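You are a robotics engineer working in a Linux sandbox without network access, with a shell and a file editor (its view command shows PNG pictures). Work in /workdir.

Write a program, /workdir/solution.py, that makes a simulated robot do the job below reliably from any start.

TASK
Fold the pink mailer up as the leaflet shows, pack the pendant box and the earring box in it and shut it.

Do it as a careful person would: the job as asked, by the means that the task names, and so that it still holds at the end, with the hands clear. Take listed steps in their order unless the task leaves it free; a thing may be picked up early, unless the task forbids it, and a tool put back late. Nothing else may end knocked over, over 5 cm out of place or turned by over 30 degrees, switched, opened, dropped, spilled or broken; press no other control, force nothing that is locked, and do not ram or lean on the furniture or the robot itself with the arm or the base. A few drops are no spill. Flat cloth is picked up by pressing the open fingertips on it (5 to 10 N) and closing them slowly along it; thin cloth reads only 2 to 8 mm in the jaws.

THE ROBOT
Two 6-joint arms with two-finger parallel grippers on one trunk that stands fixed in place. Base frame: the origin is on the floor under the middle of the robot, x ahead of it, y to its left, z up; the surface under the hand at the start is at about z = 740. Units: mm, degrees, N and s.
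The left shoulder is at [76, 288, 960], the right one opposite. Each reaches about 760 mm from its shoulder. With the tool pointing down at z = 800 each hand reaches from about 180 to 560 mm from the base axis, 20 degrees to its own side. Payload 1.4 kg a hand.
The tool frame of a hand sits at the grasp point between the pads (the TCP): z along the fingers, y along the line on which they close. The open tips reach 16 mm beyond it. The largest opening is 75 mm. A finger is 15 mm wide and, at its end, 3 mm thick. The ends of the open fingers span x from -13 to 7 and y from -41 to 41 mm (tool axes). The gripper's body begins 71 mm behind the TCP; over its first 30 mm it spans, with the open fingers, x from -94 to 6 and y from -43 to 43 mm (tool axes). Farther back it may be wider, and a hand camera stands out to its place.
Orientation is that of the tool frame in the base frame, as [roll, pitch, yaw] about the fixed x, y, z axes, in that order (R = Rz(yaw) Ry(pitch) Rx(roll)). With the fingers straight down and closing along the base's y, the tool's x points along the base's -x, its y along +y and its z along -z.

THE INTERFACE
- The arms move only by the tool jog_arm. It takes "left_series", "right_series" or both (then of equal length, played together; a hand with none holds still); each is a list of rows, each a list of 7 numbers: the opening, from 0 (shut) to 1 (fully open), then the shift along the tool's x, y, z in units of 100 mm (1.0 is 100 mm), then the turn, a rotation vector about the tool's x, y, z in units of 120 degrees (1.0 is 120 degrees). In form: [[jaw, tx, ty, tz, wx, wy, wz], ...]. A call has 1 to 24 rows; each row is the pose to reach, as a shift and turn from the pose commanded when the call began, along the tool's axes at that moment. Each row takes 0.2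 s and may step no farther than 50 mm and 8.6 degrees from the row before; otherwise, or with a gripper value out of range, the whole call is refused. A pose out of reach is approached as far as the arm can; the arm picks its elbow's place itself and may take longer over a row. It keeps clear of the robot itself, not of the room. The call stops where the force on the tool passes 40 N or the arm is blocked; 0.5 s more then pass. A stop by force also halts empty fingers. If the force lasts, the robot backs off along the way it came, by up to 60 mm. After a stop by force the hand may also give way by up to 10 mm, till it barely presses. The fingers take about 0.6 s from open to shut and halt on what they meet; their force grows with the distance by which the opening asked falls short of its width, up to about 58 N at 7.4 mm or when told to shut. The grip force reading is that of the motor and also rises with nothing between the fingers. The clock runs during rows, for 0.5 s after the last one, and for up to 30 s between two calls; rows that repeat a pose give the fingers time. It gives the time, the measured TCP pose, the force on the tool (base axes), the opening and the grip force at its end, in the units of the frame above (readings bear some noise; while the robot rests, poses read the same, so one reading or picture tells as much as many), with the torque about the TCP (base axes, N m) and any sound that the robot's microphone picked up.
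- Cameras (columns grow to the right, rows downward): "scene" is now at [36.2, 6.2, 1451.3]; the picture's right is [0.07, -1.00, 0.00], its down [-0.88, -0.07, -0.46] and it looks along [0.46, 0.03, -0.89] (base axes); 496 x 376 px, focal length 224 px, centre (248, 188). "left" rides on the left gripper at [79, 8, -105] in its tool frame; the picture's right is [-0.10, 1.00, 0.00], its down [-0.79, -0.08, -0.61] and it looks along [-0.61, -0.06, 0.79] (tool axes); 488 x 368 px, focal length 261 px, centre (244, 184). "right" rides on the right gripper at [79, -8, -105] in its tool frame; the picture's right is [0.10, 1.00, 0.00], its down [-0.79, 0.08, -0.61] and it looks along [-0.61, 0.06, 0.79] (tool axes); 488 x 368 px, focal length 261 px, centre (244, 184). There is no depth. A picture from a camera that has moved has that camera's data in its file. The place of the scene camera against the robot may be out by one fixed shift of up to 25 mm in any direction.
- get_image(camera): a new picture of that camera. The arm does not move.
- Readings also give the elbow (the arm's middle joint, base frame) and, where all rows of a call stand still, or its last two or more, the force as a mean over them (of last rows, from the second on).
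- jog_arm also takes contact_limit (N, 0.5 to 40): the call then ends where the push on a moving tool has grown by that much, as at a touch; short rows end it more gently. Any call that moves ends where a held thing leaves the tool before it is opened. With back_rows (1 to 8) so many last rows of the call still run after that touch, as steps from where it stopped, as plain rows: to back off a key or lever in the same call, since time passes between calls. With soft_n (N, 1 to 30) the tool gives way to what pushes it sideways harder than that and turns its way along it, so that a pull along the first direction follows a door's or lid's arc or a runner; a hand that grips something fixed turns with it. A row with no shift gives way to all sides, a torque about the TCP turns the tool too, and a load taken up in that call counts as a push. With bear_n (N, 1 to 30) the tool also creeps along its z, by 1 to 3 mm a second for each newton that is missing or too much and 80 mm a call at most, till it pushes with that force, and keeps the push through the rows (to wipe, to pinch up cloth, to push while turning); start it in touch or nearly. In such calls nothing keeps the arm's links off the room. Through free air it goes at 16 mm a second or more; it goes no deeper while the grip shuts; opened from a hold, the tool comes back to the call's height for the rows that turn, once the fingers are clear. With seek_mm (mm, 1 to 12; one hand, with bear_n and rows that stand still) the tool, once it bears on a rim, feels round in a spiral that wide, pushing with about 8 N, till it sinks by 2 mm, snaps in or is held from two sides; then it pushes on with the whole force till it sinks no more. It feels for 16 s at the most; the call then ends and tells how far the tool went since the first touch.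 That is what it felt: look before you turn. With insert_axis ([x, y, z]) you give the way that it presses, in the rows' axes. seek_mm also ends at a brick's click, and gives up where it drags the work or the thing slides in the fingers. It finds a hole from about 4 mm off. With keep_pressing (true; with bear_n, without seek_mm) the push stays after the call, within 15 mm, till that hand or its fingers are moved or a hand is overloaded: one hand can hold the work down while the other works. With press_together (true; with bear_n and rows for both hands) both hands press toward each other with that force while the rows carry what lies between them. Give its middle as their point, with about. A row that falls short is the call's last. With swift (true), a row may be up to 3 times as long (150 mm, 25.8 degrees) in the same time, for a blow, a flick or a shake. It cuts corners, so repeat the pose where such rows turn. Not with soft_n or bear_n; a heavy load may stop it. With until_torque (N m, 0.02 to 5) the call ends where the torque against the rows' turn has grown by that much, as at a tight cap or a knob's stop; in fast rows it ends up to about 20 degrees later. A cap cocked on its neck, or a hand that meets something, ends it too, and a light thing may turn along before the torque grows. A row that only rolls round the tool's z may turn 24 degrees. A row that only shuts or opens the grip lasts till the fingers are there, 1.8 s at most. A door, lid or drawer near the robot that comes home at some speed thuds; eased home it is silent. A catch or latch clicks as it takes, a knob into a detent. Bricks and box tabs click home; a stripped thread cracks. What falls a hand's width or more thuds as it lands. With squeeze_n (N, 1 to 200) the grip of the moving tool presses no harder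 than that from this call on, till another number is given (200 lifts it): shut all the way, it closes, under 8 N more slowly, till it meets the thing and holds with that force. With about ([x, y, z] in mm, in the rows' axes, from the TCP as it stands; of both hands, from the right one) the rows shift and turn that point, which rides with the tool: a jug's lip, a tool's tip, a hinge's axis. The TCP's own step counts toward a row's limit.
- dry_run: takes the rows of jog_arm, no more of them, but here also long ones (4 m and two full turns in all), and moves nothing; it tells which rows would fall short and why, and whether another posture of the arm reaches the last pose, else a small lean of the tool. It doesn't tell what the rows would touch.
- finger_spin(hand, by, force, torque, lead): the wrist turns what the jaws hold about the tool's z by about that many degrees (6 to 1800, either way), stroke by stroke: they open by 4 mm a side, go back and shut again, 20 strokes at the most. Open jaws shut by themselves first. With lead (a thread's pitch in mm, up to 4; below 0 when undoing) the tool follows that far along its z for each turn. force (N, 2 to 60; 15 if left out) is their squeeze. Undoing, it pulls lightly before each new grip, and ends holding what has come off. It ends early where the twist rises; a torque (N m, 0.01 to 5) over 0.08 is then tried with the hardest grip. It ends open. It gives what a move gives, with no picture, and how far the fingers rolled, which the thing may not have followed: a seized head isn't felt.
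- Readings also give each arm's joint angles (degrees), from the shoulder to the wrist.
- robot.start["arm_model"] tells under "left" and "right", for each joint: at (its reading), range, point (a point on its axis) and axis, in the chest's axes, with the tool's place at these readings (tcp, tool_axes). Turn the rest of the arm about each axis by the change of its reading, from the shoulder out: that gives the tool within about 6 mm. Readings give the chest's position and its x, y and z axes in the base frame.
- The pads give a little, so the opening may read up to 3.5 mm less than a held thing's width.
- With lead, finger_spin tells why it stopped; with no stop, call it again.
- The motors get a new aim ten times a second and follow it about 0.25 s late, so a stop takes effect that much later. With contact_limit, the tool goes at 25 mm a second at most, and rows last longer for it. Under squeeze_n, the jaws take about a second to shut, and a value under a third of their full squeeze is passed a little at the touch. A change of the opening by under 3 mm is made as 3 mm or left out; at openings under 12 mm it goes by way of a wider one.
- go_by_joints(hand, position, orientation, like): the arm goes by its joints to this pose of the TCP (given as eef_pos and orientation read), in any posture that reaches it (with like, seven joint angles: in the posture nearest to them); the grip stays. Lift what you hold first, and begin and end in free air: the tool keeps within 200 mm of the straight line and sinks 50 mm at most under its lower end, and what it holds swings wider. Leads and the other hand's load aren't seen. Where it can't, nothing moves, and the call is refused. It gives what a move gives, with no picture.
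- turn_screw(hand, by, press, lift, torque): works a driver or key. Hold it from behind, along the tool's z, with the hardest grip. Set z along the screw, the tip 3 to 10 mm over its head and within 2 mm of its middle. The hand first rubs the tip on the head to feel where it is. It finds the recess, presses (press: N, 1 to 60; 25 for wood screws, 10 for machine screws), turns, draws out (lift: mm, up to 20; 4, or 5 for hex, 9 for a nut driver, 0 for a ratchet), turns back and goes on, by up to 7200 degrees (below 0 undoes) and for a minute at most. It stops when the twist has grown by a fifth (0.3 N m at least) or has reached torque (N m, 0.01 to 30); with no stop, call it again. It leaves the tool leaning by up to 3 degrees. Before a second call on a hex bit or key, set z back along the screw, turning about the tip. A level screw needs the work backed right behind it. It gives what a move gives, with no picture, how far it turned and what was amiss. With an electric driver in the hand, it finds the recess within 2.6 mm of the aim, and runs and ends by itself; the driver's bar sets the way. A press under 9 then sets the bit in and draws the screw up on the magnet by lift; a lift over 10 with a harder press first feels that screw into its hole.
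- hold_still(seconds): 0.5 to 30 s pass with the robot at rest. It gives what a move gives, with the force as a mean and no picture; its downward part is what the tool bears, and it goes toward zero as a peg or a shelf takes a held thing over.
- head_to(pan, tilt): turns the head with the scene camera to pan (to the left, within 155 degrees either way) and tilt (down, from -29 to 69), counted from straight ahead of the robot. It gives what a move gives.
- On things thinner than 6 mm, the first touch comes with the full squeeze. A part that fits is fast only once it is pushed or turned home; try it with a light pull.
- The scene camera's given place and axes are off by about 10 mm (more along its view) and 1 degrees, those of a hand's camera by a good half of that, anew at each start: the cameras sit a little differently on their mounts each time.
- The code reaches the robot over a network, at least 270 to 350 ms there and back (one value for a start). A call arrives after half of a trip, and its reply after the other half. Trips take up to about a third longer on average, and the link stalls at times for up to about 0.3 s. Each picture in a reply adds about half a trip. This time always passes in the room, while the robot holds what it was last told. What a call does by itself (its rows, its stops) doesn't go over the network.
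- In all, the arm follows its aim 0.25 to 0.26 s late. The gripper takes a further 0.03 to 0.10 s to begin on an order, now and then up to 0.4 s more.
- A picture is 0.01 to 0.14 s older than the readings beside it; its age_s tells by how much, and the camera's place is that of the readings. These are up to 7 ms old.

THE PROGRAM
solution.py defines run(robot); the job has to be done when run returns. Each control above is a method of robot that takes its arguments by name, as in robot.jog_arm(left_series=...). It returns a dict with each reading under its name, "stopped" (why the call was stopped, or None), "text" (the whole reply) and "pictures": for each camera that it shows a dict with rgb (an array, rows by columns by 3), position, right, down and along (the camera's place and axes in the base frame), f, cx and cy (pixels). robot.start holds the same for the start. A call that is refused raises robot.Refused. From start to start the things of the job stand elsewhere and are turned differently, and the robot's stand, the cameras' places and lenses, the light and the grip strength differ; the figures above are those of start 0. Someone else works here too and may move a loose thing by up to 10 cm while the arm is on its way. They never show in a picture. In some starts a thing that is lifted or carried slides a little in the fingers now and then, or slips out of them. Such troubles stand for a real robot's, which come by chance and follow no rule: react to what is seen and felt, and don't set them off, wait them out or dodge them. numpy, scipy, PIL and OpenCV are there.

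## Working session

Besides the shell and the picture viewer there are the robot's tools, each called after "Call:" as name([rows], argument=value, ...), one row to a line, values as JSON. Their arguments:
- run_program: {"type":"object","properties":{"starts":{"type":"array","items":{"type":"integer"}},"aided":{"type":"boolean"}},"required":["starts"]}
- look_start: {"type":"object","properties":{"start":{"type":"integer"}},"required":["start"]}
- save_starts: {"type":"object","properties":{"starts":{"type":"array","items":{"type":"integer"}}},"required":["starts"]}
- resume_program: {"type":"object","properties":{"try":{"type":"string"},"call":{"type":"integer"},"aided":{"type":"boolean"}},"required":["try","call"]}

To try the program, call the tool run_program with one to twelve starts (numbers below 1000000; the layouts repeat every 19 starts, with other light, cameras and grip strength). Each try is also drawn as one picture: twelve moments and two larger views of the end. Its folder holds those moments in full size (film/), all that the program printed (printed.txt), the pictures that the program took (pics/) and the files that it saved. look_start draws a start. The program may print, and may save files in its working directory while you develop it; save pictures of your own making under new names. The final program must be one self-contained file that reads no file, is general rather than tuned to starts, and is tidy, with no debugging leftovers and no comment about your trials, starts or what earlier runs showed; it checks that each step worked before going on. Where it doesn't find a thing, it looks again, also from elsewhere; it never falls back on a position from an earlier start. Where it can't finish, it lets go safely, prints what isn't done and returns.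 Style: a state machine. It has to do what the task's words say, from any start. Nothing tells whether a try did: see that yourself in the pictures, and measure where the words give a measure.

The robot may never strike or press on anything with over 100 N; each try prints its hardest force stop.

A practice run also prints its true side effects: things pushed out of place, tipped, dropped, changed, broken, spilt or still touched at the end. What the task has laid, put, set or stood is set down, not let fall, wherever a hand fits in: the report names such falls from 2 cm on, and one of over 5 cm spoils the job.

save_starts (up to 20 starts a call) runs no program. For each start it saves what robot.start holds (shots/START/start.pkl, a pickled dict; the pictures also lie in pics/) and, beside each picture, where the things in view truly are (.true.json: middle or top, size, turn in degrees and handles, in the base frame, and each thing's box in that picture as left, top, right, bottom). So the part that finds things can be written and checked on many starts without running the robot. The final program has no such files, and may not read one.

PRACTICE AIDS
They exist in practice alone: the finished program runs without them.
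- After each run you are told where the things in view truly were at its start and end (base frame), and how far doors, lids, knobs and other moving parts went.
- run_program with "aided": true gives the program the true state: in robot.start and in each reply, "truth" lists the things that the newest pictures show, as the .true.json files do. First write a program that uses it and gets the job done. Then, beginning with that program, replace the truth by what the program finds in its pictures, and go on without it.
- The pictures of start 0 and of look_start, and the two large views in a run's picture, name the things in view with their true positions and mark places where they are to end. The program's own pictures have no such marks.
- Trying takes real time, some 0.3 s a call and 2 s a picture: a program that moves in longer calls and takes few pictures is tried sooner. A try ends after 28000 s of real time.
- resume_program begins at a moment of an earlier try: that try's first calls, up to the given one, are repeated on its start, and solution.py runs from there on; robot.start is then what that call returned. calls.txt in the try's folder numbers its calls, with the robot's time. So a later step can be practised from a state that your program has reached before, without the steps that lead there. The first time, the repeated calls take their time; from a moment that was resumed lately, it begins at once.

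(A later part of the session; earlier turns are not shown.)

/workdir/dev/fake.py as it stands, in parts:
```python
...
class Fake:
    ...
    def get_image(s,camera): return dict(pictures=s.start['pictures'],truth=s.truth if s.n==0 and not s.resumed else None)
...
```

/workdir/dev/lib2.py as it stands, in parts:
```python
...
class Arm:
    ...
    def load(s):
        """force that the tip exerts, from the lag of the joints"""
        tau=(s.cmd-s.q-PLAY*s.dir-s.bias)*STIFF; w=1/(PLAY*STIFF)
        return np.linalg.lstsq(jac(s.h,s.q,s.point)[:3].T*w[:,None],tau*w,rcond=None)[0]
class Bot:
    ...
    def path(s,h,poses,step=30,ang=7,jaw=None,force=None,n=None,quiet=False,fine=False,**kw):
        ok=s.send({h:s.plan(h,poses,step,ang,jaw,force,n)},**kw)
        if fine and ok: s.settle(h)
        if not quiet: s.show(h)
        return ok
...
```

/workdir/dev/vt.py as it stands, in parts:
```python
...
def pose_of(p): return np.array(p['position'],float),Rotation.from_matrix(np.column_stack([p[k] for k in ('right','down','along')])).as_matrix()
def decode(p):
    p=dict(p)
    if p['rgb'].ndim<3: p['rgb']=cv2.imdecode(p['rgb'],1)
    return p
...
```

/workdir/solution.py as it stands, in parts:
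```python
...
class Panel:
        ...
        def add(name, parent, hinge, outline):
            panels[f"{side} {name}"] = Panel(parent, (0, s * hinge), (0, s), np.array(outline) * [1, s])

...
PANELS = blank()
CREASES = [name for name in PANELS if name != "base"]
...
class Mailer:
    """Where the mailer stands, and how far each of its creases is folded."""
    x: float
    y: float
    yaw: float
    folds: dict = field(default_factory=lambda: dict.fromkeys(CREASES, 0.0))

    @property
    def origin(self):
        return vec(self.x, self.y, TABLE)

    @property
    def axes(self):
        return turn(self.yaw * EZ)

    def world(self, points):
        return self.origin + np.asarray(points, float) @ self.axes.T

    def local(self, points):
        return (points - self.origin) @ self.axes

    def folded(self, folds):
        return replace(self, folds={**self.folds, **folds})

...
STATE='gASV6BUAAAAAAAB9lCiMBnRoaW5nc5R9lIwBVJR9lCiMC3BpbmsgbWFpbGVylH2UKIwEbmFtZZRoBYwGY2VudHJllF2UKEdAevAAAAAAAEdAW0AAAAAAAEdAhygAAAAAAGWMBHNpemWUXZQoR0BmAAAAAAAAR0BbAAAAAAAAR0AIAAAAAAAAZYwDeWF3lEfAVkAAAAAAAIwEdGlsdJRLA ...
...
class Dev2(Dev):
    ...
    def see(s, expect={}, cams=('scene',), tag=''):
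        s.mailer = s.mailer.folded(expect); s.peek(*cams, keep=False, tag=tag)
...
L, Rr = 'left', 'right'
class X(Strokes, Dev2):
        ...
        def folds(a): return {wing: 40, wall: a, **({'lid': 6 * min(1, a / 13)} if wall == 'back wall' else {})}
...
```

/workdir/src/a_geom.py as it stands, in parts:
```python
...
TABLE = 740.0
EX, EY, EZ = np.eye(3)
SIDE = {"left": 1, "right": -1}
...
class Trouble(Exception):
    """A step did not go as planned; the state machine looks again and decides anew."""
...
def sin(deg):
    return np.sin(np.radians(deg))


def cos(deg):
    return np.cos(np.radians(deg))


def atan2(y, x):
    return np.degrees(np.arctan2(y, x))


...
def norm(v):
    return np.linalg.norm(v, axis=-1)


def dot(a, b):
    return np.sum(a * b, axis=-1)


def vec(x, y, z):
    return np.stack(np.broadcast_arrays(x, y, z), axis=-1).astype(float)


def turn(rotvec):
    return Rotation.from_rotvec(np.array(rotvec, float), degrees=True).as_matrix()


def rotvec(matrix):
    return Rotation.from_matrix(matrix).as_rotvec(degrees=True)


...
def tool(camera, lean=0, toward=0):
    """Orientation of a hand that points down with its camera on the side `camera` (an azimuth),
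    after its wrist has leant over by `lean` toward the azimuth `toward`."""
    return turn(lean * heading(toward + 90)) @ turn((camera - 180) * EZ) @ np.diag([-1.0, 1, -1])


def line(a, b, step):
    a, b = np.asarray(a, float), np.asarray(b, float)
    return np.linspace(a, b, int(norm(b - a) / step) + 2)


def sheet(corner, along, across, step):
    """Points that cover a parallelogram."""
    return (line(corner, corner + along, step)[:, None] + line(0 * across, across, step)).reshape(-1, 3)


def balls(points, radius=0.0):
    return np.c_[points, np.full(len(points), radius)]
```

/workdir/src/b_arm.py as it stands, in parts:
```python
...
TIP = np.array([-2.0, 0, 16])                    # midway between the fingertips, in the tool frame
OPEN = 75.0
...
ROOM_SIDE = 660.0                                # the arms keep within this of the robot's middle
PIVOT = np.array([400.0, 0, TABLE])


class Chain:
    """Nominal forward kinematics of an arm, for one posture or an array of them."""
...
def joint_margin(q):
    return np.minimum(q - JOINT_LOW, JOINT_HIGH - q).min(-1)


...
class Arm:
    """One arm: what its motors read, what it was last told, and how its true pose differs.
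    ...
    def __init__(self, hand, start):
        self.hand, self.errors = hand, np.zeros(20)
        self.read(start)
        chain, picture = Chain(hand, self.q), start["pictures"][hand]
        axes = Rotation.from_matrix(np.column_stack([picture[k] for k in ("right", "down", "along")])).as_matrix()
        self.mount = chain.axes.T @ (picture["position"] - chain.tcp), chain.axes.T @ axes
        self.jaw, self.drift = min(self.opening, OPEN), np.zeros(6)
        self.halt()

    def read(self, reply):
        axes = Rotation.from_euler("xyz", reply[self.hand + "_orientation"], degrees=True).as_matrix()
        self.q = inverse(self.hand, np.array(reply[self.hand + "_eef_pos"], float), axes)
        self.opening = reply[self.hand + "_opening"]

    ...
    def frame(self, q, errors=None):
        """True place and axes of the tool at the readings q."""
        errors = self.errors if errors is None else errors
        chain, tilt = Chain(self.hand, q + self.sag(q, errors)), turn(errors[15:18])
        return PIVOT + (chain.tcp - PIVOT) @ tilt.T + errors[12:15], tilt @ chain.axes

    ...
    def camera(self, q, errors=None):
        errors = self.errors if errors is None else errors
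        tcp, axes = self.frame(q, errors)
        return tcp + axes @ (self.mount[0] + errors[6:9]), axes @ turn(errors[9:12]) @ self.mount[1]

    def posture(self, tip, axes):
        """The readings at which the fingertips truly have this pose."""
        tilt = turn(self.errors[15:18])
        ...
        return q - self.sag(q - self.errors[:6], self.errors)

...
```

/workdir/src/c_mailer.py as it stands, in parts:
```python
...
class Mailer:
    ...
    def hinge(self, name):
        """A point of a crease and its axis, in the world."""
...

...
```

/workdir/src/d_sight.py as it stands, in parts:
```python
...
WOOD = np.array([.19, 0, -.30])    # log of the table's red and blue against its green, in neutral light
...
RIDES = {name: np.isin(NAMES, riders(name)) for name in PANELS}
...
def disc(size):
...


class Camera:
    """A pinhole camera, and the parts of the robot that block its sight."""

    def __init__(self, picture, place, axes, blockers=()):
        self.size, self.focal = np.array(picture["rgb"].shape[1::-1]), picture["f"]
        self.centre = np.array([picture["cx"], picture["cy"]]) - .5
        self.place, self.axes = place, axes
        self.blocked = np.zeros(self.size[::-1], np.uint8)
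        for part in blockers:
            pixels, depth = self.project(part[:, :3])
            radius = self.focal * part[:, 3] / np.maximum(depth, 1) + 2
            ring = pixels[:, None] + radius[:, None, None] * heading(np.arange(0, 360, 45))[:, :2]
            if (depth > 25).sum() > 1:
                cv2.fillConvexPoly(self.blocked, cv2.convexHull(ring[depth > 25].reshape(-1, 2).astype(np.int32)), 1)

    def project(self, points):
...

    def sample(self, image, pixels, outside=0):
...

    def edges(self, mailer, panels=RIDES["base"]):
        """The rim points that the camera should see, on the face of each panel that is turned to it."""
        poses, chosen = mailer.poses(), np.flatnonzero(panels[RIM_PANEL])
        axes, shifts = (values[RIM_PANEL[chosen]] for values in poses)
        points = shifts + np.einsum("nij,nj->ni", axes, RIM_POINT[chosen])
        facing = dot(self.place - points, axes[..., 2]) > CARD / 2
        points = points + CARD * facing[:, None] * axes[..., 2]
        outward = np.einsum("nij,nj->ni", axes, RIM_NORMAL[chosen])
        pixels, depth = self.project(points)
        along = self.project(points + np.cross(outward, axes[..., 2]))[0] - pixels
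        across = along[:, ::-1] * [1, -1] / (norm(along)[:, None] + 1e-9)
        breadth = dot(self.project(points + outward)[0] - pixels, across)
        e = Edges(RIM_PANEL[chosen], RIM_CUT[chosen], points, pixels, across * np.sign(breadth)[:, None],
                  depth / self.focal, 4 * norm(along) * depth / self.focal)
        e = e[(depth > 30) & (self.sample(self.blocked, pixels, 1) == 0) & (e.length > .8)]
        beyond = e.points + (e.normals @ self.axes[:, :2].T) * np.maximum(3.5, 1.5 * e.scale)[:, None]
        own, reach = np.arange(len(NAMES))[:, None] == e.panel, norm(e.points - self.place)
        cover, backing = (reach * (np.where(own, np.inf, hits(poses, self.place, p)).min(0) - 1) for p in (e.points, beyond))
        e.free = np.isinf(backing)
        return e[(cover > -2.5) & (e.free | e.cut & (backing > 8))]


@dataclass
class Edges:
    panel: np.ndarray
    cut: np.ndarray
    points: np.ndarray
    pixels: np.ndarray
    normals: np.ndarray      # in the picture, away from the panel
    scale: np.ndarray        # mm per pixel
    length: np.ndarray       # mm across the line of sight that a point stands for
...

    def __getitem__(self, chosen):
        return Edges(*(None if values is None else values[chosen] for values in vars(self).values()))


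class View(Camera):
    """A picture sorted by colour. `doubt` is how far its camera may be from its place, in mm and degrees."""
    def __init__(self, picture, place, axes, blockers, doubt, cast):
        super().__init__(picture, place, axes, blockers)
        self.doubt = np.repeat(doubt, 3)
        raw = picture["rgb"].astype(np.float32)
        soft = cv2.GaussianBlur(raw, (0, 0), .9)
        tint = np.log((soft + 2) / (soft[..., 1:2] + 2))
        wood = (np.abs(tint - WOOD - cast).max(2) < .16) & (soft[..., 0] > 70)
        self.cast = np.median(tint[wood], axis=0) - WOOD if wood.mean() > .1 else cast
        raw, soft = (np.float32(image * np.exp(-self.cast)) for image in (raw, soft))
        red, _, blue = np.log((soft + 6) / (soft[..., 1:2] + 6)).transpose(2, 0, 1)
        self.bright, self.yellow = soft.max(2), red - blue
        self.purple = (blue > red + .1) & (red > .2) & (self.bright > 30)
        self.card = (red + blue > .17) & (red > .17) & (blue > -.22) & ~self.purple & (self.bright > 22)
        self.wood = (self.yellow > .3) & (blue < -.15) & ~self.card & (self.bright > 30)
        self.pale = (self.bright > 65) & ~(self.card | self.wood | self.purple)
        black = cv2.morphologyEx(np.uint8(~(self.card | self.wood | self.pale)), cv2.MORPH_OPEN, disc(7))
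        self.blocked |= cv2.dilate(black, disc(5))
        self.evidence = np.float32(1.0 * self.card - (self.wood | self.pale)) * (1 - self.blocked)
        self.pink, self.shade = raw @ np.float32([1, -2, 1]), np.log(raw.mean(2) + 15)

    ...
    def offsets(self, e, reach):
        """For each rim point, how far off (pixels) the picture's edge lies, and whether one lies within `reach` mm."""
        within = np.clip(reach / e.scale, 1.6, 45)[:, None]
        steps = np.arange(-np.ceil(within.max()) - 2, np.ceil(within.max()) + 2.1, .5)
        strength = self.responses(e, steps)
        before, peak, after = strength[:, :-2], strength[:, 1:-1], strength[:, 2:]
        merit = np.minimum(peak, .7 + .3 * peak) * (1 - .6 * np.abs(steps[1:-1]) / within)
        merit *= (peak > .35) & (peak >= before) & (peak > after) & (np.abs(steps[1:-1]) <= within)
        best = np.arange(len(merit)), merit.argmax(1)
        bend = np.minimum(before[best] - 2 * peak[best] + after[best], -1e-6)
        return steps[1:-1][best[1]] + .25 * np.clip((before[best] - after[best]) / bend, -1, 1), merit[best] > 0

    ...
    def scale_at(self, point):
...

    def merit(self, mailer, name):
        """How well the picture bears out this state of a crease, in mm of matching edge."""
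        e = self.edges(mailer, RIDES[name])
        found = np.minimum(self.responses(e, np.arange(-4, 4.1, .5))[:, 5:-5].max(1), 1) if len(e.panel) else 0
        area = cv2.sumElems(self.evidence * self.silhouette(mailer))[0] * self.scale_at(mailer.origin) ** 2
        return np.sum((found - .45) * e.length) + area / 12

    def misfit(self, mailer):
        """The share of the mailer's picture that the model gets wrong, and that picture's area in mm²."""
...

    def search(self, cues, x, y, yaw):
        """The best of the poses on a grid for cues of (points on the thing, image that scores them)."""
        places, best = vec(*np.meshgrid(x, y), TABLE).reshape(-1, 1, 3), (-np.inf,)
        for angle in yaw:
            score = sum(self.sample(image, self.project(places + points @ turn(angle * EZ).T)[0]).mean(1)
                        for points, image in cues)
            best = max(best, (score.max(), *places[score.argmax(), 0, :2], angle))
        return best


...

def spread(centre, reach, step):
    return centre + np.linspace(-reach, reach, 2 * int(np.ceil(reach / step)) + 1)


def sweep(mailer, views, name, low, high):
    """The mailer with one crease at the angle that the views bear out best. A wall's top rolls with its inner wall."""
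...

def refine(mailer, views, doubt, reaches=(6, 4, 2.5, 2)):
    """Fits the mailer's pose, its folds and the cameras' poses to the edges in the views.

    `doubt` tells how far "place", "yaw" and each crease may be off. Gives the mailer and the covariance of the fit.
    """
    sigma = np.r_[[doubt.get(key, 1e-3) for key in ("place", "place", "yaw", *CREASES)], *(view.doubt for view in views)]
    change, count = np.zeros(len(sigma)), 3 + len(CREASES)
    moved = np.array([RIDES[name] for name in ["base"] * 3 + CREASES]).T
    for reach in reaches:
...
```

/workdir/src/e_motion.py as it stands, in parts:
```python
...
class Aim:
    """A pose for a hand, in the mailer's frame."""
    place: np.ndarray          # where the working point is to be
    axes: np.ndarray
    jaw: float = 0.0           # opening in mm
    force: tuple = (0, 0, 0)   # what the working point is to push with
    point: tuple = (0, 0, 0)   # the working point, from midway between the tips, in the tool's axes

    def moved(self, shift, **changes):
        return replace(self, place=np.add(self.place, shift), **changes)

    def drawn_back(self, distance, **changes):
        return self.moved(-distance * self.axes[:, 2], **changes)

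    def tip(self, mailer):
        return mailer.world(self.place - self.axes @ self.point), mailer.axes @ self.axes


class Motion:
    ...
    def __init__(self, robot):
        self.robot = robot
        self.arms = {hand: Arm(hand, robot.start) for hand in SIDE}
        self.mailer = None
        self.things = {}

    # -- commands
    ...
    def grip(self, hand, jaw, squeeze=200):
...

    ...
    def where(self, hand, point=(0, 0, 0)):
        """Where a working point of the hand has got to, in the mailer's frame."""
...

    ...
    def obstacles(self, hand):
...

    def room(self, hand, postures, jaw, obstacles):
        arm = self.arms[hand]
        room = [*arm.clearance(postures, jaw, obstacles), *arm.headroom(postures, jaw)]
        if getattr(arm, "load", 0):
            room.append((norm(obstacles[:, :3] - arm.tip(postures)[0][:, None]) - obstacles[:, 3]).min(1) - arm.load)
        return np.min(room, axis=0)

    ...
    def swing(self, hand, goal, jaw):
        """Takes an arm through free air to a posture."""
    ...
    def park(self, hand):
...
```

```bash
cd /workdir; python3 - <<'E'
import re
s=open('src/d_sight.py').read()
# split the Jacobian out, so that viewpoints can be judged without a picture
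i=s.index("def refine(")
s=s[:i]+'''def doubts(doubt, views):
    return np.r_[[doubt.get(key, 1e-3) for key in ("place", "place", "yaw", *CREASES)], *(view.doubt for view in views)]


def refine(mailer, views, doubt, reaches=(6, 4, 2.5, 2)):
    """Fits the mailer's pose, its folds and the cameras' poses to the edges in the views.

    `doubt` tells how far "place", "yaw" and each crease may be off. Gives the mailer and the covariance of the fit.
    """
    sigma, count = doubts(doubt, views), 3 + len(CREASES)
    change = np.zeros(len(sigma))
    for reach in reaches:
        rows, misses, noise = [], [], []
        for k, view in enumerate(views):
            e = view.edges(mailer)
            offsets, found = view.offsets(e, reach)
            e = e[found]
            by_mailer, by_camera = view.slopes(mailer, e)
            rows.append(np.c_[by_mailer, np.kron(np.eye(len(views))[k], by_camera)])
            misses.append(offsets[found] * e.scale)
            noise.append(e.noise)
        rows, misses, noise = map(np.concatenate, (rows, misses, noise))
        step, slack = np.zeros(len(sigma)), np.hypot(noise, reach / 5)
        for loose in (4, 2, 1, 1, 1):
            weights = 1 / (1 + ((misses - rows @ step) / (loose * slack)) ** 2) / (2.5 * slack) ** 2
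            covariance = np.linalg.inv(rows.T * weights @ rows + np.diag(sigma ** -2.0))
            step = covariance @ (rows.T * weights @ misses - change / sigma ** 2)
        change += step
        mailer = Mailer(*(step[:3] + [mailer.x, mailer.y, mailer.yaw]),
                        {name: mailer.folds[name] + fold for name, fold in zip(CREASES, step[3:])})
        for view, twist in zip(views, step[count:].reshape(-1, 6)):
            view.place, view.axes = view.place + twist[:3], turn(twist[3:]) @ view.axes
    return mailer, covariance


def find_mailer(view, mailer, reach, swing):
    """The pose within `reach` mm and `swing` degrees in which the mailer covers the most pink, and that share."""
    points = mailer.local(mailer.outline()[:, :3])
    score, *pose = view.hunt([(points[::len(points) // 300], view.evidence)], (mailer.x, mailer.y, mailer.yaw), reach, swing)
    return Mailer(*pose, mailer.folds), score


# ---------------------------------------------------------------- the other things on the table

LEAFLET_WIDTH, LEAFLET_HEIGHT, LEAFLET_LEAN = 425.0, 303.0, 30.0
SIZES = {"board": (110, 210, 8), "pendant box": (52, 76, 18), "earring box": (48, 48, 18)}


@dataclass
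class Block:
    """The board or a box, lying `floor` mm above the table."""
    name: str
    x: float
    y: float
    yaw: float
    floor: float

    @property
    def centre(self):
        return vec(self.x, self.y, TABLE + self.floor + SIZES[self.name][2] / 2)

    def face(self, margin, step):
        """Points on its middle plane, in its own frame, out to `margin` beyond its sides."""
        width, length, height = np.add(SIZES[self.name], (2 * margin, 2 * margin, 0))
        return sheet(vec(-width / 2, -length / 2, self.floor + height / 2), width * EX, length * EY, step)

    def outline(self):
        radius = SIZES[self.name][2] / 2
        return balls(Mailer(self.x, self.y, self.yaw).world(self.face(-.7 * radius, 12)), radius)

    def bears(self, point, margin=0):
        return (np.abs(Mailer(self.x, self.y, self.yaw).local(point)[:2]) < np.divide(SIZES[self.name][:2], 2) + margin).all()


def find_block(view, block, reach):
    """The block within `reach` mm of where it is thought to be, and how well it stands out (up to 2)."""
    brown = np.clip((view.yellow - .68) / .12, -1, 1) * view.wood + view.purple + .5 * view.pale - view.card
    colour = {"board": brown, "pendant box": 2 * view.purple - 1, "earring box": 2 * view.pale - 1}[block.name]
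    colour, step = np.float32(colour * (view.robot == 0)), min(SIZES[block.name][:2]) / 6
    ring = block.face(8, step)
    ring = ring[(np.abs(ring[:, :2]) > np.divide(SIZES[block.name][:2], 2) + 7).any(1)]
    score, x, y, yaw = view.hunt([(block.face(-4, step), colour), (ring, -colour)], (block.x, block.y, block.yaw), reach, 90)
    return replace(block, x=x, y=y, yaw=yaw), score


def find_leaflet(view):
    """Balls that outline the leaning leaflet, and how well it stands out (up to about 2)."""
    paper = np.float32(1.0 * view.pale + 2.0 * view.card - view.wood)
    table = np.float32(1.0 * view.wood + .7 * view.card - view.pale)
    half, up = LEAFLET_WIDTH / 2, LEAFLET_HEIGHT * vec(sin(LEAFLET_LEAN), 0, cos(LEAFLET_LEAN))
    face = sheet(vec(0, 10 - half, 0) + .03 * up, (2 * half - 20) * EY, .6 * up, 30)
    around = np.concatenate([line((-12, -half, 0), (-12, half, 0), 20)]
                            + [line((-12, s * (half + 15), 0), (50, s * (half + 30), 0), 8) for s in (1, -1)])
    score, *pose = view.hunt([(face, paper), (around, table)], (720, 150, 0), 400, 45, 16)
    return balls(Mailer(*pose).world(sheet(vec(10, -half, 0), 2 * half * EY, up, 25)), 12), score


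def find_front_edge(view):
    """How far ahead of the robot the table begins."""
    ahead, across = np.arange(120.0, 460, 2), np.arange(-100.0, 400, 10)
    top = view.sample(np.float32(view.wood | view.card), view.project(vec(*np.meshgrid(ahead, across), TABLE))[0])
    return ahead[np.cumsum(top.mean(0) - .5).argmin()] + 6


'''
s=s.replace('''    def search(self, cues, x, y, yaw):
        """The best of the poses on a grid for cues of (points on the thing, image that scores them)."""
        places, best = vec(*np.meshgrid(x, y), TABLE).reshape(-1, 1, 3), (-np.inf,)
        for angle in yaw:
            score = sum(self.sample(image, self.project(places + points @ turn(angle * EZ).T)[0]).mean(1)
                        for points, image in cues)
            best = max(best, (score.max(), *places[score.argmax(), 0, :2], angle))
        return best
''','''    def hunt(self, cues, pose, reach, swing, step=9.0):
        """The best score and pose (x, y, yaw) of a thing, for cues of (points on it, image that scores them)."""
        size, scale = max(norm(points[:, :2]).max() for points, _ in cues), self.scale_at(vec(*pose[:2], TABLE))
        for step in (step, step / 3, step / 9):
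            blurred = [(points, cv2.GaussianBlur(image, (0, 0), max(1, max(3, step / 2) / scale))) for points, image in cues]
            places = vec(*np.meshgrid(spread(pose[0], reach, step), spread(pose[1], reach, step)), TABLE).reshape(-1, 1, 3)
            twist, tried = np.degrees(1.5 * step / size), []
            for yaw in spread(pose[2], swing, twist):
                scores = sum(self.sample(image, self.project(places + points @ turn(yaw * EZ).T)[0]).mean(1)
                             for points, image in blurred)
                tried.append((scores.max(), *places[scores.argmax(), 0, :2], yaw))
            (score, *pose), reach, swing = max(tried), 1.3 * step, 1.3 * twist
        return score, *pose
''')
s=s.replace('''        return e[(cover > -2.5) & (e.free | e.cut & (backing > 8))]
''','''        return e[(cover > -2.5) & (e.free | e.cut & (backing > 8))]

    def slopes(self, mailer, e):
        """How far (mm) each edge point moves across the picture with the mailer's pose and folds, and with the camera's."""
        points, axes = zip((mailer.origin, EZ), *(mailer.hinge(name) for name in CREASES))
        twists = np.r_[np.eye(6)[:2], np.radians(np.c_[np.cross(points, axes), axes])]
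        moved = np.array([RIDES[name] for name in ["base"] * 3 + CREASES]).T[e.panel]
        pull = np.c_[e.normals, -dot(e.normals, e.pixels - self.centre) / self.focal] @ self.axes.T
        return (np.c_[pull, np.cross(e.points, pull)] @ twists.T * moved,
                -np.c_[pull, np.radians(np.cross(e.points - self.place, pull))])
''')
s=s.replace('''    def __getitem__(self, chosen):''','''    @property
    def noise(self):
        return np.hypot(.5 * self.scale, np.where(self.free, .5, 1.5))

    def __getitem__(self, chosen):''')
s=s.replace('''        self.blocked = np.zeros(self.size[::-1], np.uint8)
''','''        self.robot = self.blocked = np.zeros(self.size[::-1], np.uint8)
''').replace("cv2.fillConvexPoly(self.blocked,","cv2.fillConvexPoly(self.robot,")
s=s.replace("        self.blocked |= cv2.dilate(black, disc(5))","        self.blocked = self.robot | cv2.dilate(black, disc(5))")
s=s.replace('''        wood = (np.abs(tint - WOOD - cast).max(2) < .16) & (soft[..., 0] > 70)
        self.cast = np.median(tint[wood], axis=0) - WOOD if wood.mean() > .1 else cast
        raw, soft = (np.float32(image * np.exp(-self.cast)) for image in (raw, soft))
''','''        raw, soft = (np.float32(image * np.exp(-cast)) for image in (raw, soft))
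''').replace("        tint = np.log((soft + 2) / (soft[..., 1:2] + 2))\n","")
s=s.replace('''class Camera:
''','''def colour_cast(picture):
    """A camera's colour cast, from the wood of the table."""
    soft = cv2.GaussianBlur(picture["rgb"].astype(np.float32), (0, 0), 1.5) + 2
    tint, cast = np.log(soft / soft[..., 1:2]) - WOOD, np.zeros(3)
    for within in (.2, .12):
        wood = (np.abs(tint - cast).max(2) < within) & (soft[..., 0] > 70)
        cast = np.median(tint[wood], axis=0) if wood.mean() > .03 else cast
    return cast


def given_pose(picture):
    axes = np.column_stack([picture[key] for key in ("right", "down", "along")])
    return np.array(picture["position"], float), Rotation.from_matrix(axes).as_matrix()


class Camera:
''')
s=s.replace("        within = np.clip(reach / e.scale, 1.6, 45)[:, None]\n        steps = np.arange(-np.ceil(within.max()) - 2, np.ceil(within.max()) + 2.1, .5)",
"        within = np.clip(reach / e.scale, 1.6, 45)[:, None]\n        steps = spread(0, np.ceil(within.max(initial=1)) + 2, .5)")
s=s.replace("[:, 5:-5].max(1), 1) if len(e.panel) else 0","[:, 5:-5].max(1), 1)")
s=s.replace('''def spread(centre, reach, step):
    return centre + np.linspace(-reach, reach, 2 * int(np.ceil(reach / step)) + 1)


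''','')
# move given_pose to geometry
gp=s[s.index("def given_pose"):s.index("class Camera:")]; s=s.replace(gp,'')
open('src/d_sight.py','w').write(s)
g=open('src/a_geom.py').read()
g=g.replace("def sheet(",'''def spread(centre, reach, step):
    return centre + np.linspace(-reach, reach, 2 * int(np.ceil(reach / step)) + 1)


def sheet(''')+gp
open('src/a_geom.py','w').write(g)
b=open('src/b_arm.py').read()
b=b.replace('''        chain, picture = Chain(hand, self.q), start["pictures"][hand]
        axes = Rotation.from_matrix(np.column_stack([picture[k] for k in ("right", "down", "along")])).as_matrix()
        self.mount = chain.axes.T @ (picture["position"] - chain.tcp), chain.axes.T @ axes
        self.jaw, self.drift = min(self.opening, OPEN), np.zeros(6)
''','''        chain, (place, axes) = Chain(hand, self.q), given_pose(start["pictures"][hand])
        self.mount = chain.axes.T @ (place - chain.tcp), chain.axes.T @ axes
        self.jaw, self.drift = min(self.opening, OPEN), np.zeros(6)
        self.load = 0.0  # radius of what the fingers carry
''')
b=b.replace('''PIVOT = np.array([400.0, 0, TABLE])
''','''PIVOT = np.array([400.0, 0, TABLE])
ERROR_SIZES = np.repeat([2, 2, 6, .6, 12, 1.2, .5], [3, 3, 3, 3, 3, 3, 2])  # usual sizes of an arm's errors
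''')
open('src/b_arm.py','w').write(b.rstrip('\n')+'\n\n\n')

m=open('src/e_motion.py').read()
m=m.replace('''        if getattr(arm, "load", 0):''','''        if arm.load:''')
m=m.replace('''    point: tuple = (0, 0, 0)   # the working point, from midway between the tips, in the tool's axes
''','''    point: tuple = (0, 0, 0)   # the working point, from midway between the tips, in the tool's axes
    folds: dict = field(default_factory=dict)  # the creases that stand otherwise by then
''')
m=m.replace('''        self.things = {}
''','''        self.things = {}  # balls that outline the other things on the table
''')
open('src/e_motion.py','w').write(m.rstrip('\n')+'\n\n\n')
E
git -C /workdir status >/dev/null 2>&1 || echo nogit
mv src/f_strokes.py old/f_strokes.py
cat > src/f_watch.py <<'E'
# ---------------------------------------------------------------- looking

LEANS = [(0, 0)] + list(itertools.product((12, 24, 36, 46, 55, 64), range(0, 360, 20)))
POSES = np.array([tool(camera, *lean) for camera in range(0, 360, 15) for lean in LEANS])
GAZE = vec(-sin(20), 0, cos(20))  # a hand's camera sees best along this way, past the fingertips
HEAD_POSES = [(10, 62), (-25, 58), (40, 58), (10, 45)]
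CALIBRATION_VIEWS = 12


class Watch(Motion):
    """Keeps the models of the cameras, the mailer and the other things true to the pictures."""

    def __init__(self, robot):
        super().__init__(robot)
        self.casts, self.blocks, self.front_edge = {}, {}, None
        self.scene_error = np.zeros(3), np.eye(3)

    def blockers(self, camera, q=None):
        own = self.arms[camera].blockers(self.arms[camera].q if q is None else q, self.arms[camera].opening)[:3] if camera in SIDE else []
        return own + [part for arm in self.arms.values() if arm.hand != camera for part in arm.blockers(arm.q, arm.opening)]

    def view(self, camera, doubt=None):
        picture = self.robot.get_image(camera=camera)["pictures"][camera]
        if camera not in self.casts:
            self.casts[camera] = colour_cast(picture)
        if camera in SIDE:
            place, axes = self.arms[camera].camera(self.arms[camera].q)
        else:
            place, axes = given_pose(picture)
            place, axes = place + self.scene_error[0], axes @ self.scene_error[1]
        view = View(picture, place, axes, self.blockers(camera), doubt or ((1, .25) if camera in SIDE else (3, .2)), self.casts[camera])
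        view.given = given_pose(picture)
        return view

    def viewpoints(self, hand, target, distances, room, poses):
        """Postures in free air in which the hand's camera faces a point from one of these distances."""
        arm = self.arms[hand]
        postures = np.concatenate([arm.posture(target - poses @ (arm.mount[0] + distance * GAZE - TIP), poses)
                                   for distance in distances])
        postures = postures[joint_margin(postures) > 10]
        if len(postures):
            postures = postures[self.room(hand, postures, arm.jaw, self.obstacles(hand)) > room]
        if not len(postures):
            raise Trouble(f"the {hand} hand finds no place to look from")
        return postures

    def camera_at(self, hand, q):
        return Camera(self.robot.start["pictures"][hand], *self.arms[hand].camera(q), self.blockers(hand, q))

    # -- the table

    def survey(self):
        """Finds the flat blank, the leaflet, the board, the boxes and the table's edge with the scene camera."""
        self.mailer = None
        for hand in SIDE:
            self.park(hand)
        for pan, tilt in HEAD_POSES:
            self.robot.head_to(pan=pan, tilt=tilt)
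            view = self.view("scene", (.01, .01))
            mailer, score = find_mailer(view, Mailer(400, 100, 0), 280, 180)
            if score > .6:
                self.mailer, _ = refine(mailer, [view], {"place": 10, "yaw": 3}, (15, 8))
                return self.note_things(view)
        raise Trouble("the mailer is nowhere in sight")

    def note_things(self, view):
        self.front_edge = find_front_edge(view)
        leaflet, score = find_leaflet(view)
        if score > 1:
            self.things["leaflet"] = leaflet
        for name in SIZES:
            block, score = find_block(view, Block(name, 400, -150, 0, 0 if name == "board" else SIZES["board"][2]), 330)
            if score > 1:
                self.note(block)

    def note(self, block):
        self.blocks[block.name], self.things[block.name] = block, block.outline()

    # -- the cameras' and arms' errors

    def calibrate(self):
        """Looks at the flat blank from many sides with either hand, and fits the arms' errors to what they see."""
        sightings, before = {hand: [] for hand in SIDE}, self.view("scene", (20, 1))
        for hand, arm in self.arms.items():
            self.grip(hand, 0)
            postures = self.viewpoints(hand, self.mailer.world((50, 0, 0)), (210, 300), 50, POSES[::5])
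            apart = 1e4 - 1e3 * arm.frame(postures)[1][:, 2, 2] - norm(postures - arm.q)
            while len(sightings[hand]) < CALIBRATION_VIEWS and apart.max() > 0:
                q = postures[apart.argmax()]
                if self.camera_at(hand, q).edges(self.mailer).length.sum() < 750:
                    apart[apart.argmax()] = 0
                    continue
                apart = np.minimum(apart, norm((postures - q) * [2, 1.5, 1.5, 1, 1, .6]))
                self.swing(hand, q, 0)
                view = self.view(hand, (15, 3))
                _, covariance = refine(self.mailer, [view], {}, (45, 30, 20, 12, 8, 5, 3, 2, 2))
                if view.misfit(self.mailer)[0] < .01:
                    whiten = np.linalg.inv(np.linalg.cholesky(covariance[-6:, -6:] + np.diag(np.repeat([.5, .12], 3) ** 2)))
                    sightings[hand].append((arm.q, self.mailer.local(view.place), self.mailer.axes.T @ view.axes,
                                            whiten @ np.kron(np.eye(2), self.mailer.axes)))
                    worst = self.fit_errors(sightings)
            self.park(hand)
        view = self.view("scene", (20, 1))
        if min(map(len, sightings.values())) < CALIBRATION_VIEWS or worst > 5 or np.mean(view.evidence * before.evidence < 0) > .01:
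            raise Trouble("the views of the blank do not agree")
        refine(self.mailer, [view], {}, (45, 30, 20, 12, 8, 5, 4, 4))
        self.scene_error = view.place - view.given[0], view.given[1].T @ view.axes
        self.note_things(view)

    def fit_errors(self, sightings):
        """Fits both arms' errors and the blank's pose to the sightings. Gives the worst miss, in standard deviations."""
        pose = np.array([self.mailer.x, self.mailer.y, self.mailer.yaw])

        def misses(x):
            mailer, found = Mailer(*x[:3]), [(x[:3] - pose) / [40, 40, 4], x[3:] / np.tile(ERROR_SIZES, 2)]
            for arm, errors in zip(self.arms.values(), x[3:].reshape(2, -1)):
                if sightings[arm.hand]:
                    q, places, axes, whiten = map(np.array, zip(*sightings[arm.hand]))
                    place, turns = arm.camera(q, errors)
                    off = np.c_[places - mailer.local(place), rotvec(axes @ turns.transpose(0, 2, 1) @ mailer.axes)]
                    found.append(np.einsum("nij,nj->ni", whiten, off).ravel())
            return np.concatenate(found)

        fit = least_squares(misses, np.r_[pose, *(arm.errors for arm in self.arms.values())], loss="soft_l1", f_scale=2)
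        self.mailer = Mailer(*fit.x[:3])
        for arm, errors in zip(self.arms.values(), fit.x[3:].reshape(2, -1)):
            arm.errors = errors
        return np.abs(fit.fun).max()


E
cat > dev/harness.py <<'E'
import pickle, base64, builtins, time, traceback
np.set_printoptions(precision=1, suppress=True, linewidth=200)
_out = None
def print(*a):
    global _out
    _out = _out or open('out.txt', 'w')
    _out.write(' '.join(' '.join(str(x) for x in a).replace('[ ', '[').split()) + '\n'); _out.flush()
def short(n): return ''.join(w[0] for w in n.replace('lid wing', 'wing').replace('lid','Lid').split())
class Proxy:
    def __init__(s, robot, calls): s.r, s.n, s.start, s.Refused, s.last, s.log, s.job, s.truth = robot, calls, robot.start, robot.Refused, robot.start, [], None, {}
    def __getattr__(s, name):
        def call(**k):
            r = getattr(s.r, name)(**k); s.n += 1
            if name == 'get_image':
                s.truth.update({t['name']: dict(t, n=s.n) for t in r.get('truth') or []}); p = dict(r['pictures'][k['camera']]); p['rgb'] = cv2.imencode('.png', p['rgb'])[1]
                s.log.append((s.n, k['camera'], p, {h: (a.q, a.opening, a.errors) for h, a in s.job.arms.items()}, r.get('truth'), s.job.mailer and (s.job.mailer.x, s.job.mailer.y, s.job.mailer.yaw, dict(s.job.mailer.folds))))
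            elif name != 'dry_run':
                s.last = r
                if r['stopped'] or 'short' in r['text']: print('  TEXT', s.n, r['stopped'], [l for l in r['text'].split('\n') if 'short' in l])
            return r
        return call
def true_mailer(truth, old):
    T = {t['name'].replace('pink mailer ', ''): t for t in truth}
    m = (old or Mailer(400, 100, 0)).folded({k: t['now'] for k, t in T.items() if 'now' in t})
    A, Bw = [], []
    MID = {'front wall': (-85.4, 0), 'back wall': (85.6, 0), 'lid': (169.6, 0), 'tuck flap': (251.5, 0)}
    for h, s in SIDE.items(): MID.update({h + ' front ear': (-84.1, s * 108.7), h + ' back ear': (84.1, s * 108.7), h + ' outer wall': (0, s * 119.8), h + ' wall top': (0, s * 154.7), h + ' inner wall': (0, s * 189.1)})
    for k, t in T.items():
        if k == 'pink mailer': A += [np.zeros(3)]; Bw += [t['centre']]
        elif k in MID and all(n in T or n == 'base' for n in (PANELS[k].parent, PANELS[PANELS[k].parent].parent or 'base')): A += [m.place(k, (*MID[k], 1.5))]; Bw += [t['centre']]
    if len(A) < 3: return m, T
    A, Bw = np.array(A)[:, :2], np.array(Bw)[:, :2]; a, b = A - A.mean(0), Bw - Bw.mean(0)
    yaw = atan2((a[:, 0] * b[:, 1] - a[:, 1] * b[:, 0]).sum(), (a * b).sum()); c = Bw.mean(0) - turn(yaw * EZ)[:2, :2] @ A.mean(0)
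    return replace(m, x=c[0], y=c[1], yaw=yaw), T
def brief(m): return f'{m.x:.1f} {m.y:.1f} {m.yaw:.1f} ' + ' '.join(f'{short(k)}={v:.0f}' for k, v in m.folds.items() if abs(v) > 1.5)
def save_mark(s, name):
    d = {k: v for k, v in s.__dict__.items() if k not in ('robot', 'arms', 'mailer', 'blocks')}
    d['_arms'] = {h: a.__dict__ for h, a in s.arms.items()}; d['_mailer'] = s.mailer and (s.mailer.x, s.mailer.y, s.mailer.yaw, s.mailer.folds); d['_n'] = s.robot.n
    d['_blocks'] = {k: b.__dict__ for k, b in s.blocks.items()}; d['_truth'] = s.robot.truth; d['_start'] = {h: {k: (v if k != 'rgb' else np.zeros((368, 488, 0))) for k, v in s.robot.start['pictures'][h].items()} for h in SIDE}
    pickle.dump(d, open(f'mark_{name}.pkl', 'wb'))
def restore(cls, p, d):
    job = cls(p); p.n = d.pop('_n'); p.truth = d.pop('_truth'); p.start = dict(p.start, pictures=d.pop('_start'))
    for h, v in d.pop('_arms').items(): job.arms[h].__dict__.update(v)
    m = d.pop('_mailer'); job.mailer = m and Mailer(*m); job.blocks = {k: Block(**b) for k, b in d.pop('_blocks').items()}; job.__dict__.update(d)
    return job
def launch(robot, cls, body):
    d = pickle.loads(base64.b64decode(STATE)) if STATE else None
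    if d and 'pictures' not in robot.start or d and not all(h in robot.start['pictures'] for h in SIDE): robot.start['pictures'] = d['_start']
    p = Proxy(robot, 0); job = restore(cls, p, d) if d else cls(p); p.job = job; t = time.process_time(); w = time.time()
    try: body(job)
    except Exception:
        print(traceback.format_exc()[-900:]); builtins.print('FAILED', traceback.format_exc()[-300:])
    finally: print(f'END cpu {time.process_time() - t:.0f} wall {time.time() - w:.0f} calls {p.n}'); pickle.dump(p.log, open('log.pkl', 'wb'))
E
cat > dev/mk.py <<'E'
"""mk.py experiment [run mark]: builds solution.py; with a mark, for resuming."""
import sys,glob,base64,pickle,os
os.chdir('/workdir')
src=''.join(open(f).read() for f in sorted(glob.glob('src/[a-y]_*.py'))); state=''; mark=''
if len(sys.argv)>2:
    run=glob.glob(f'runs/{int(sys.argv[2]):03d}_*')[0]; mark=sys.argv[3]; b=open(f'{run}/mark_{mark}.pkl','rb').read(); state=base64.b64encode(b).decode(); print('resume',os.path.basename(run),'call',pickle.loads(b)['_n'])
open('solution.py','w').write(src+f'STATE={state!r}\nMARK={mark!r}\n'+open('dev/harness.py').read()+open(f'dev/{sys.argv[1]}.py').read())
E
cat > dev/y1.py <<'E'
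class D(Watch):
    def fit_errors(s, sightings):
        s.sightings = sightings; s.worst = super().fit_errors(sightings); return s.worst
def body(s):
    s.survey(); print('survey', brief(s.mailer), list(s.things))
    try: s.calibrate()
    finally:
        print('cal', brief(s.mailer), 'true', brief(true_mailer(s.robot.truth.values(), None)[0]), 'worst %.1f' % s.worst, 'pics', len(s.robot.log), 'edge', s.front_edge, 'scene', s.scene_error[0], rotvec(s.scene_error[1]))
        for a in s.arms.values(): print(a.errors)
        save_mark(s, 'cal')
def run(robot): launch(robot, D, body)
E
cat > dev/t7.py <<'E'
exec(open('/workdir/dev/vt.py').read())
for n in (4,6,13,1):
    st=pickle.load(open(f'shots/{n}/start.pkl','rb')); arms={h:Arm(h,st) for h in SIDE}; t=time.time()
    T=json.load(open(f'shots/{n}/pics/000_scene.true.json'))['things']; m,TT=true_mailer(T,None)
    p=st['pictures']['scene']; v=View(p,*pose_of(p),[b for a in arms.values() for b in a.blockers(a.q,75)],(20,1),colour_cast(p))
    a,sc=find_mailer(v,Mailer(400,100,0),280,180); print(n,brief(m),'|',brief(a),sc,time.time()-t)
    refine(m,[v],{},(40,25,15,10,6,4,4)); L,sc=find_leaflet(v); print('  leaflet',L[0],sc,'edge',find_front_edge(v),time.time()-t)
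    for name in SIZES:
        b,sc=find_block(v,Block(name,400,-150,0,0 if name=='board' else 8),330); tr=TT['order board' if name=='board' else name]; print('  ',name,np.array([b.x,b.y,b.yaw]),tr['centre'],tr['yaw'],round(sc,2),round(time.time()-t,1))
E
python3 dev/t7.py
```

```text
nogit
4 423.8 -24.9 -14.7  | 427.2 11.5 -14.6  0.91432744 7.070101737976074
  leaflet [ 614.3 -224.2  740.    12. ] 2.4417362 edge 244.0 7.454457521438599
   board [ 476.2 -308.6  -56.2] [476.0, -310.0, 744.0] -56.0 1.24 8.4
   pendant box [ 520.8 -282.8  -58.8] [517.0, -282.0, 757.0] -56.0 1.36 8.7
   earring box [ 434.7 -343.3   35.6] [430.0, -341.0, 757.0] -56.0 1.81 8.9
6 494.6 218.0 -10.6  | 493.3 228.3 -11.0  0.6831494 7.061600208282471
  leaflet [416.1   3.2 740.   12. ] 2.126357 edge 336.0 7.384340286254883Traceback (most recent call last):
  File "/workdir/dev/t7.py", line 9, in <module>
    b,sc=find_block(v,Block(name,400,-150,0,0 if name=='board' else 8),330); tr=TT['order board' if name=='board' else name]; print('  ',name,np.array([b.x,b.y,b.yaw]),tr['centre'],tr['yaw'],round(sc,2),round(time.time()-t,1))
                                                                                ~~^^^^^^^^^^^^^^^^^^^^^^^^^^^^^^^^^^^^^^^^^^
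KeyError: 'order board'
```

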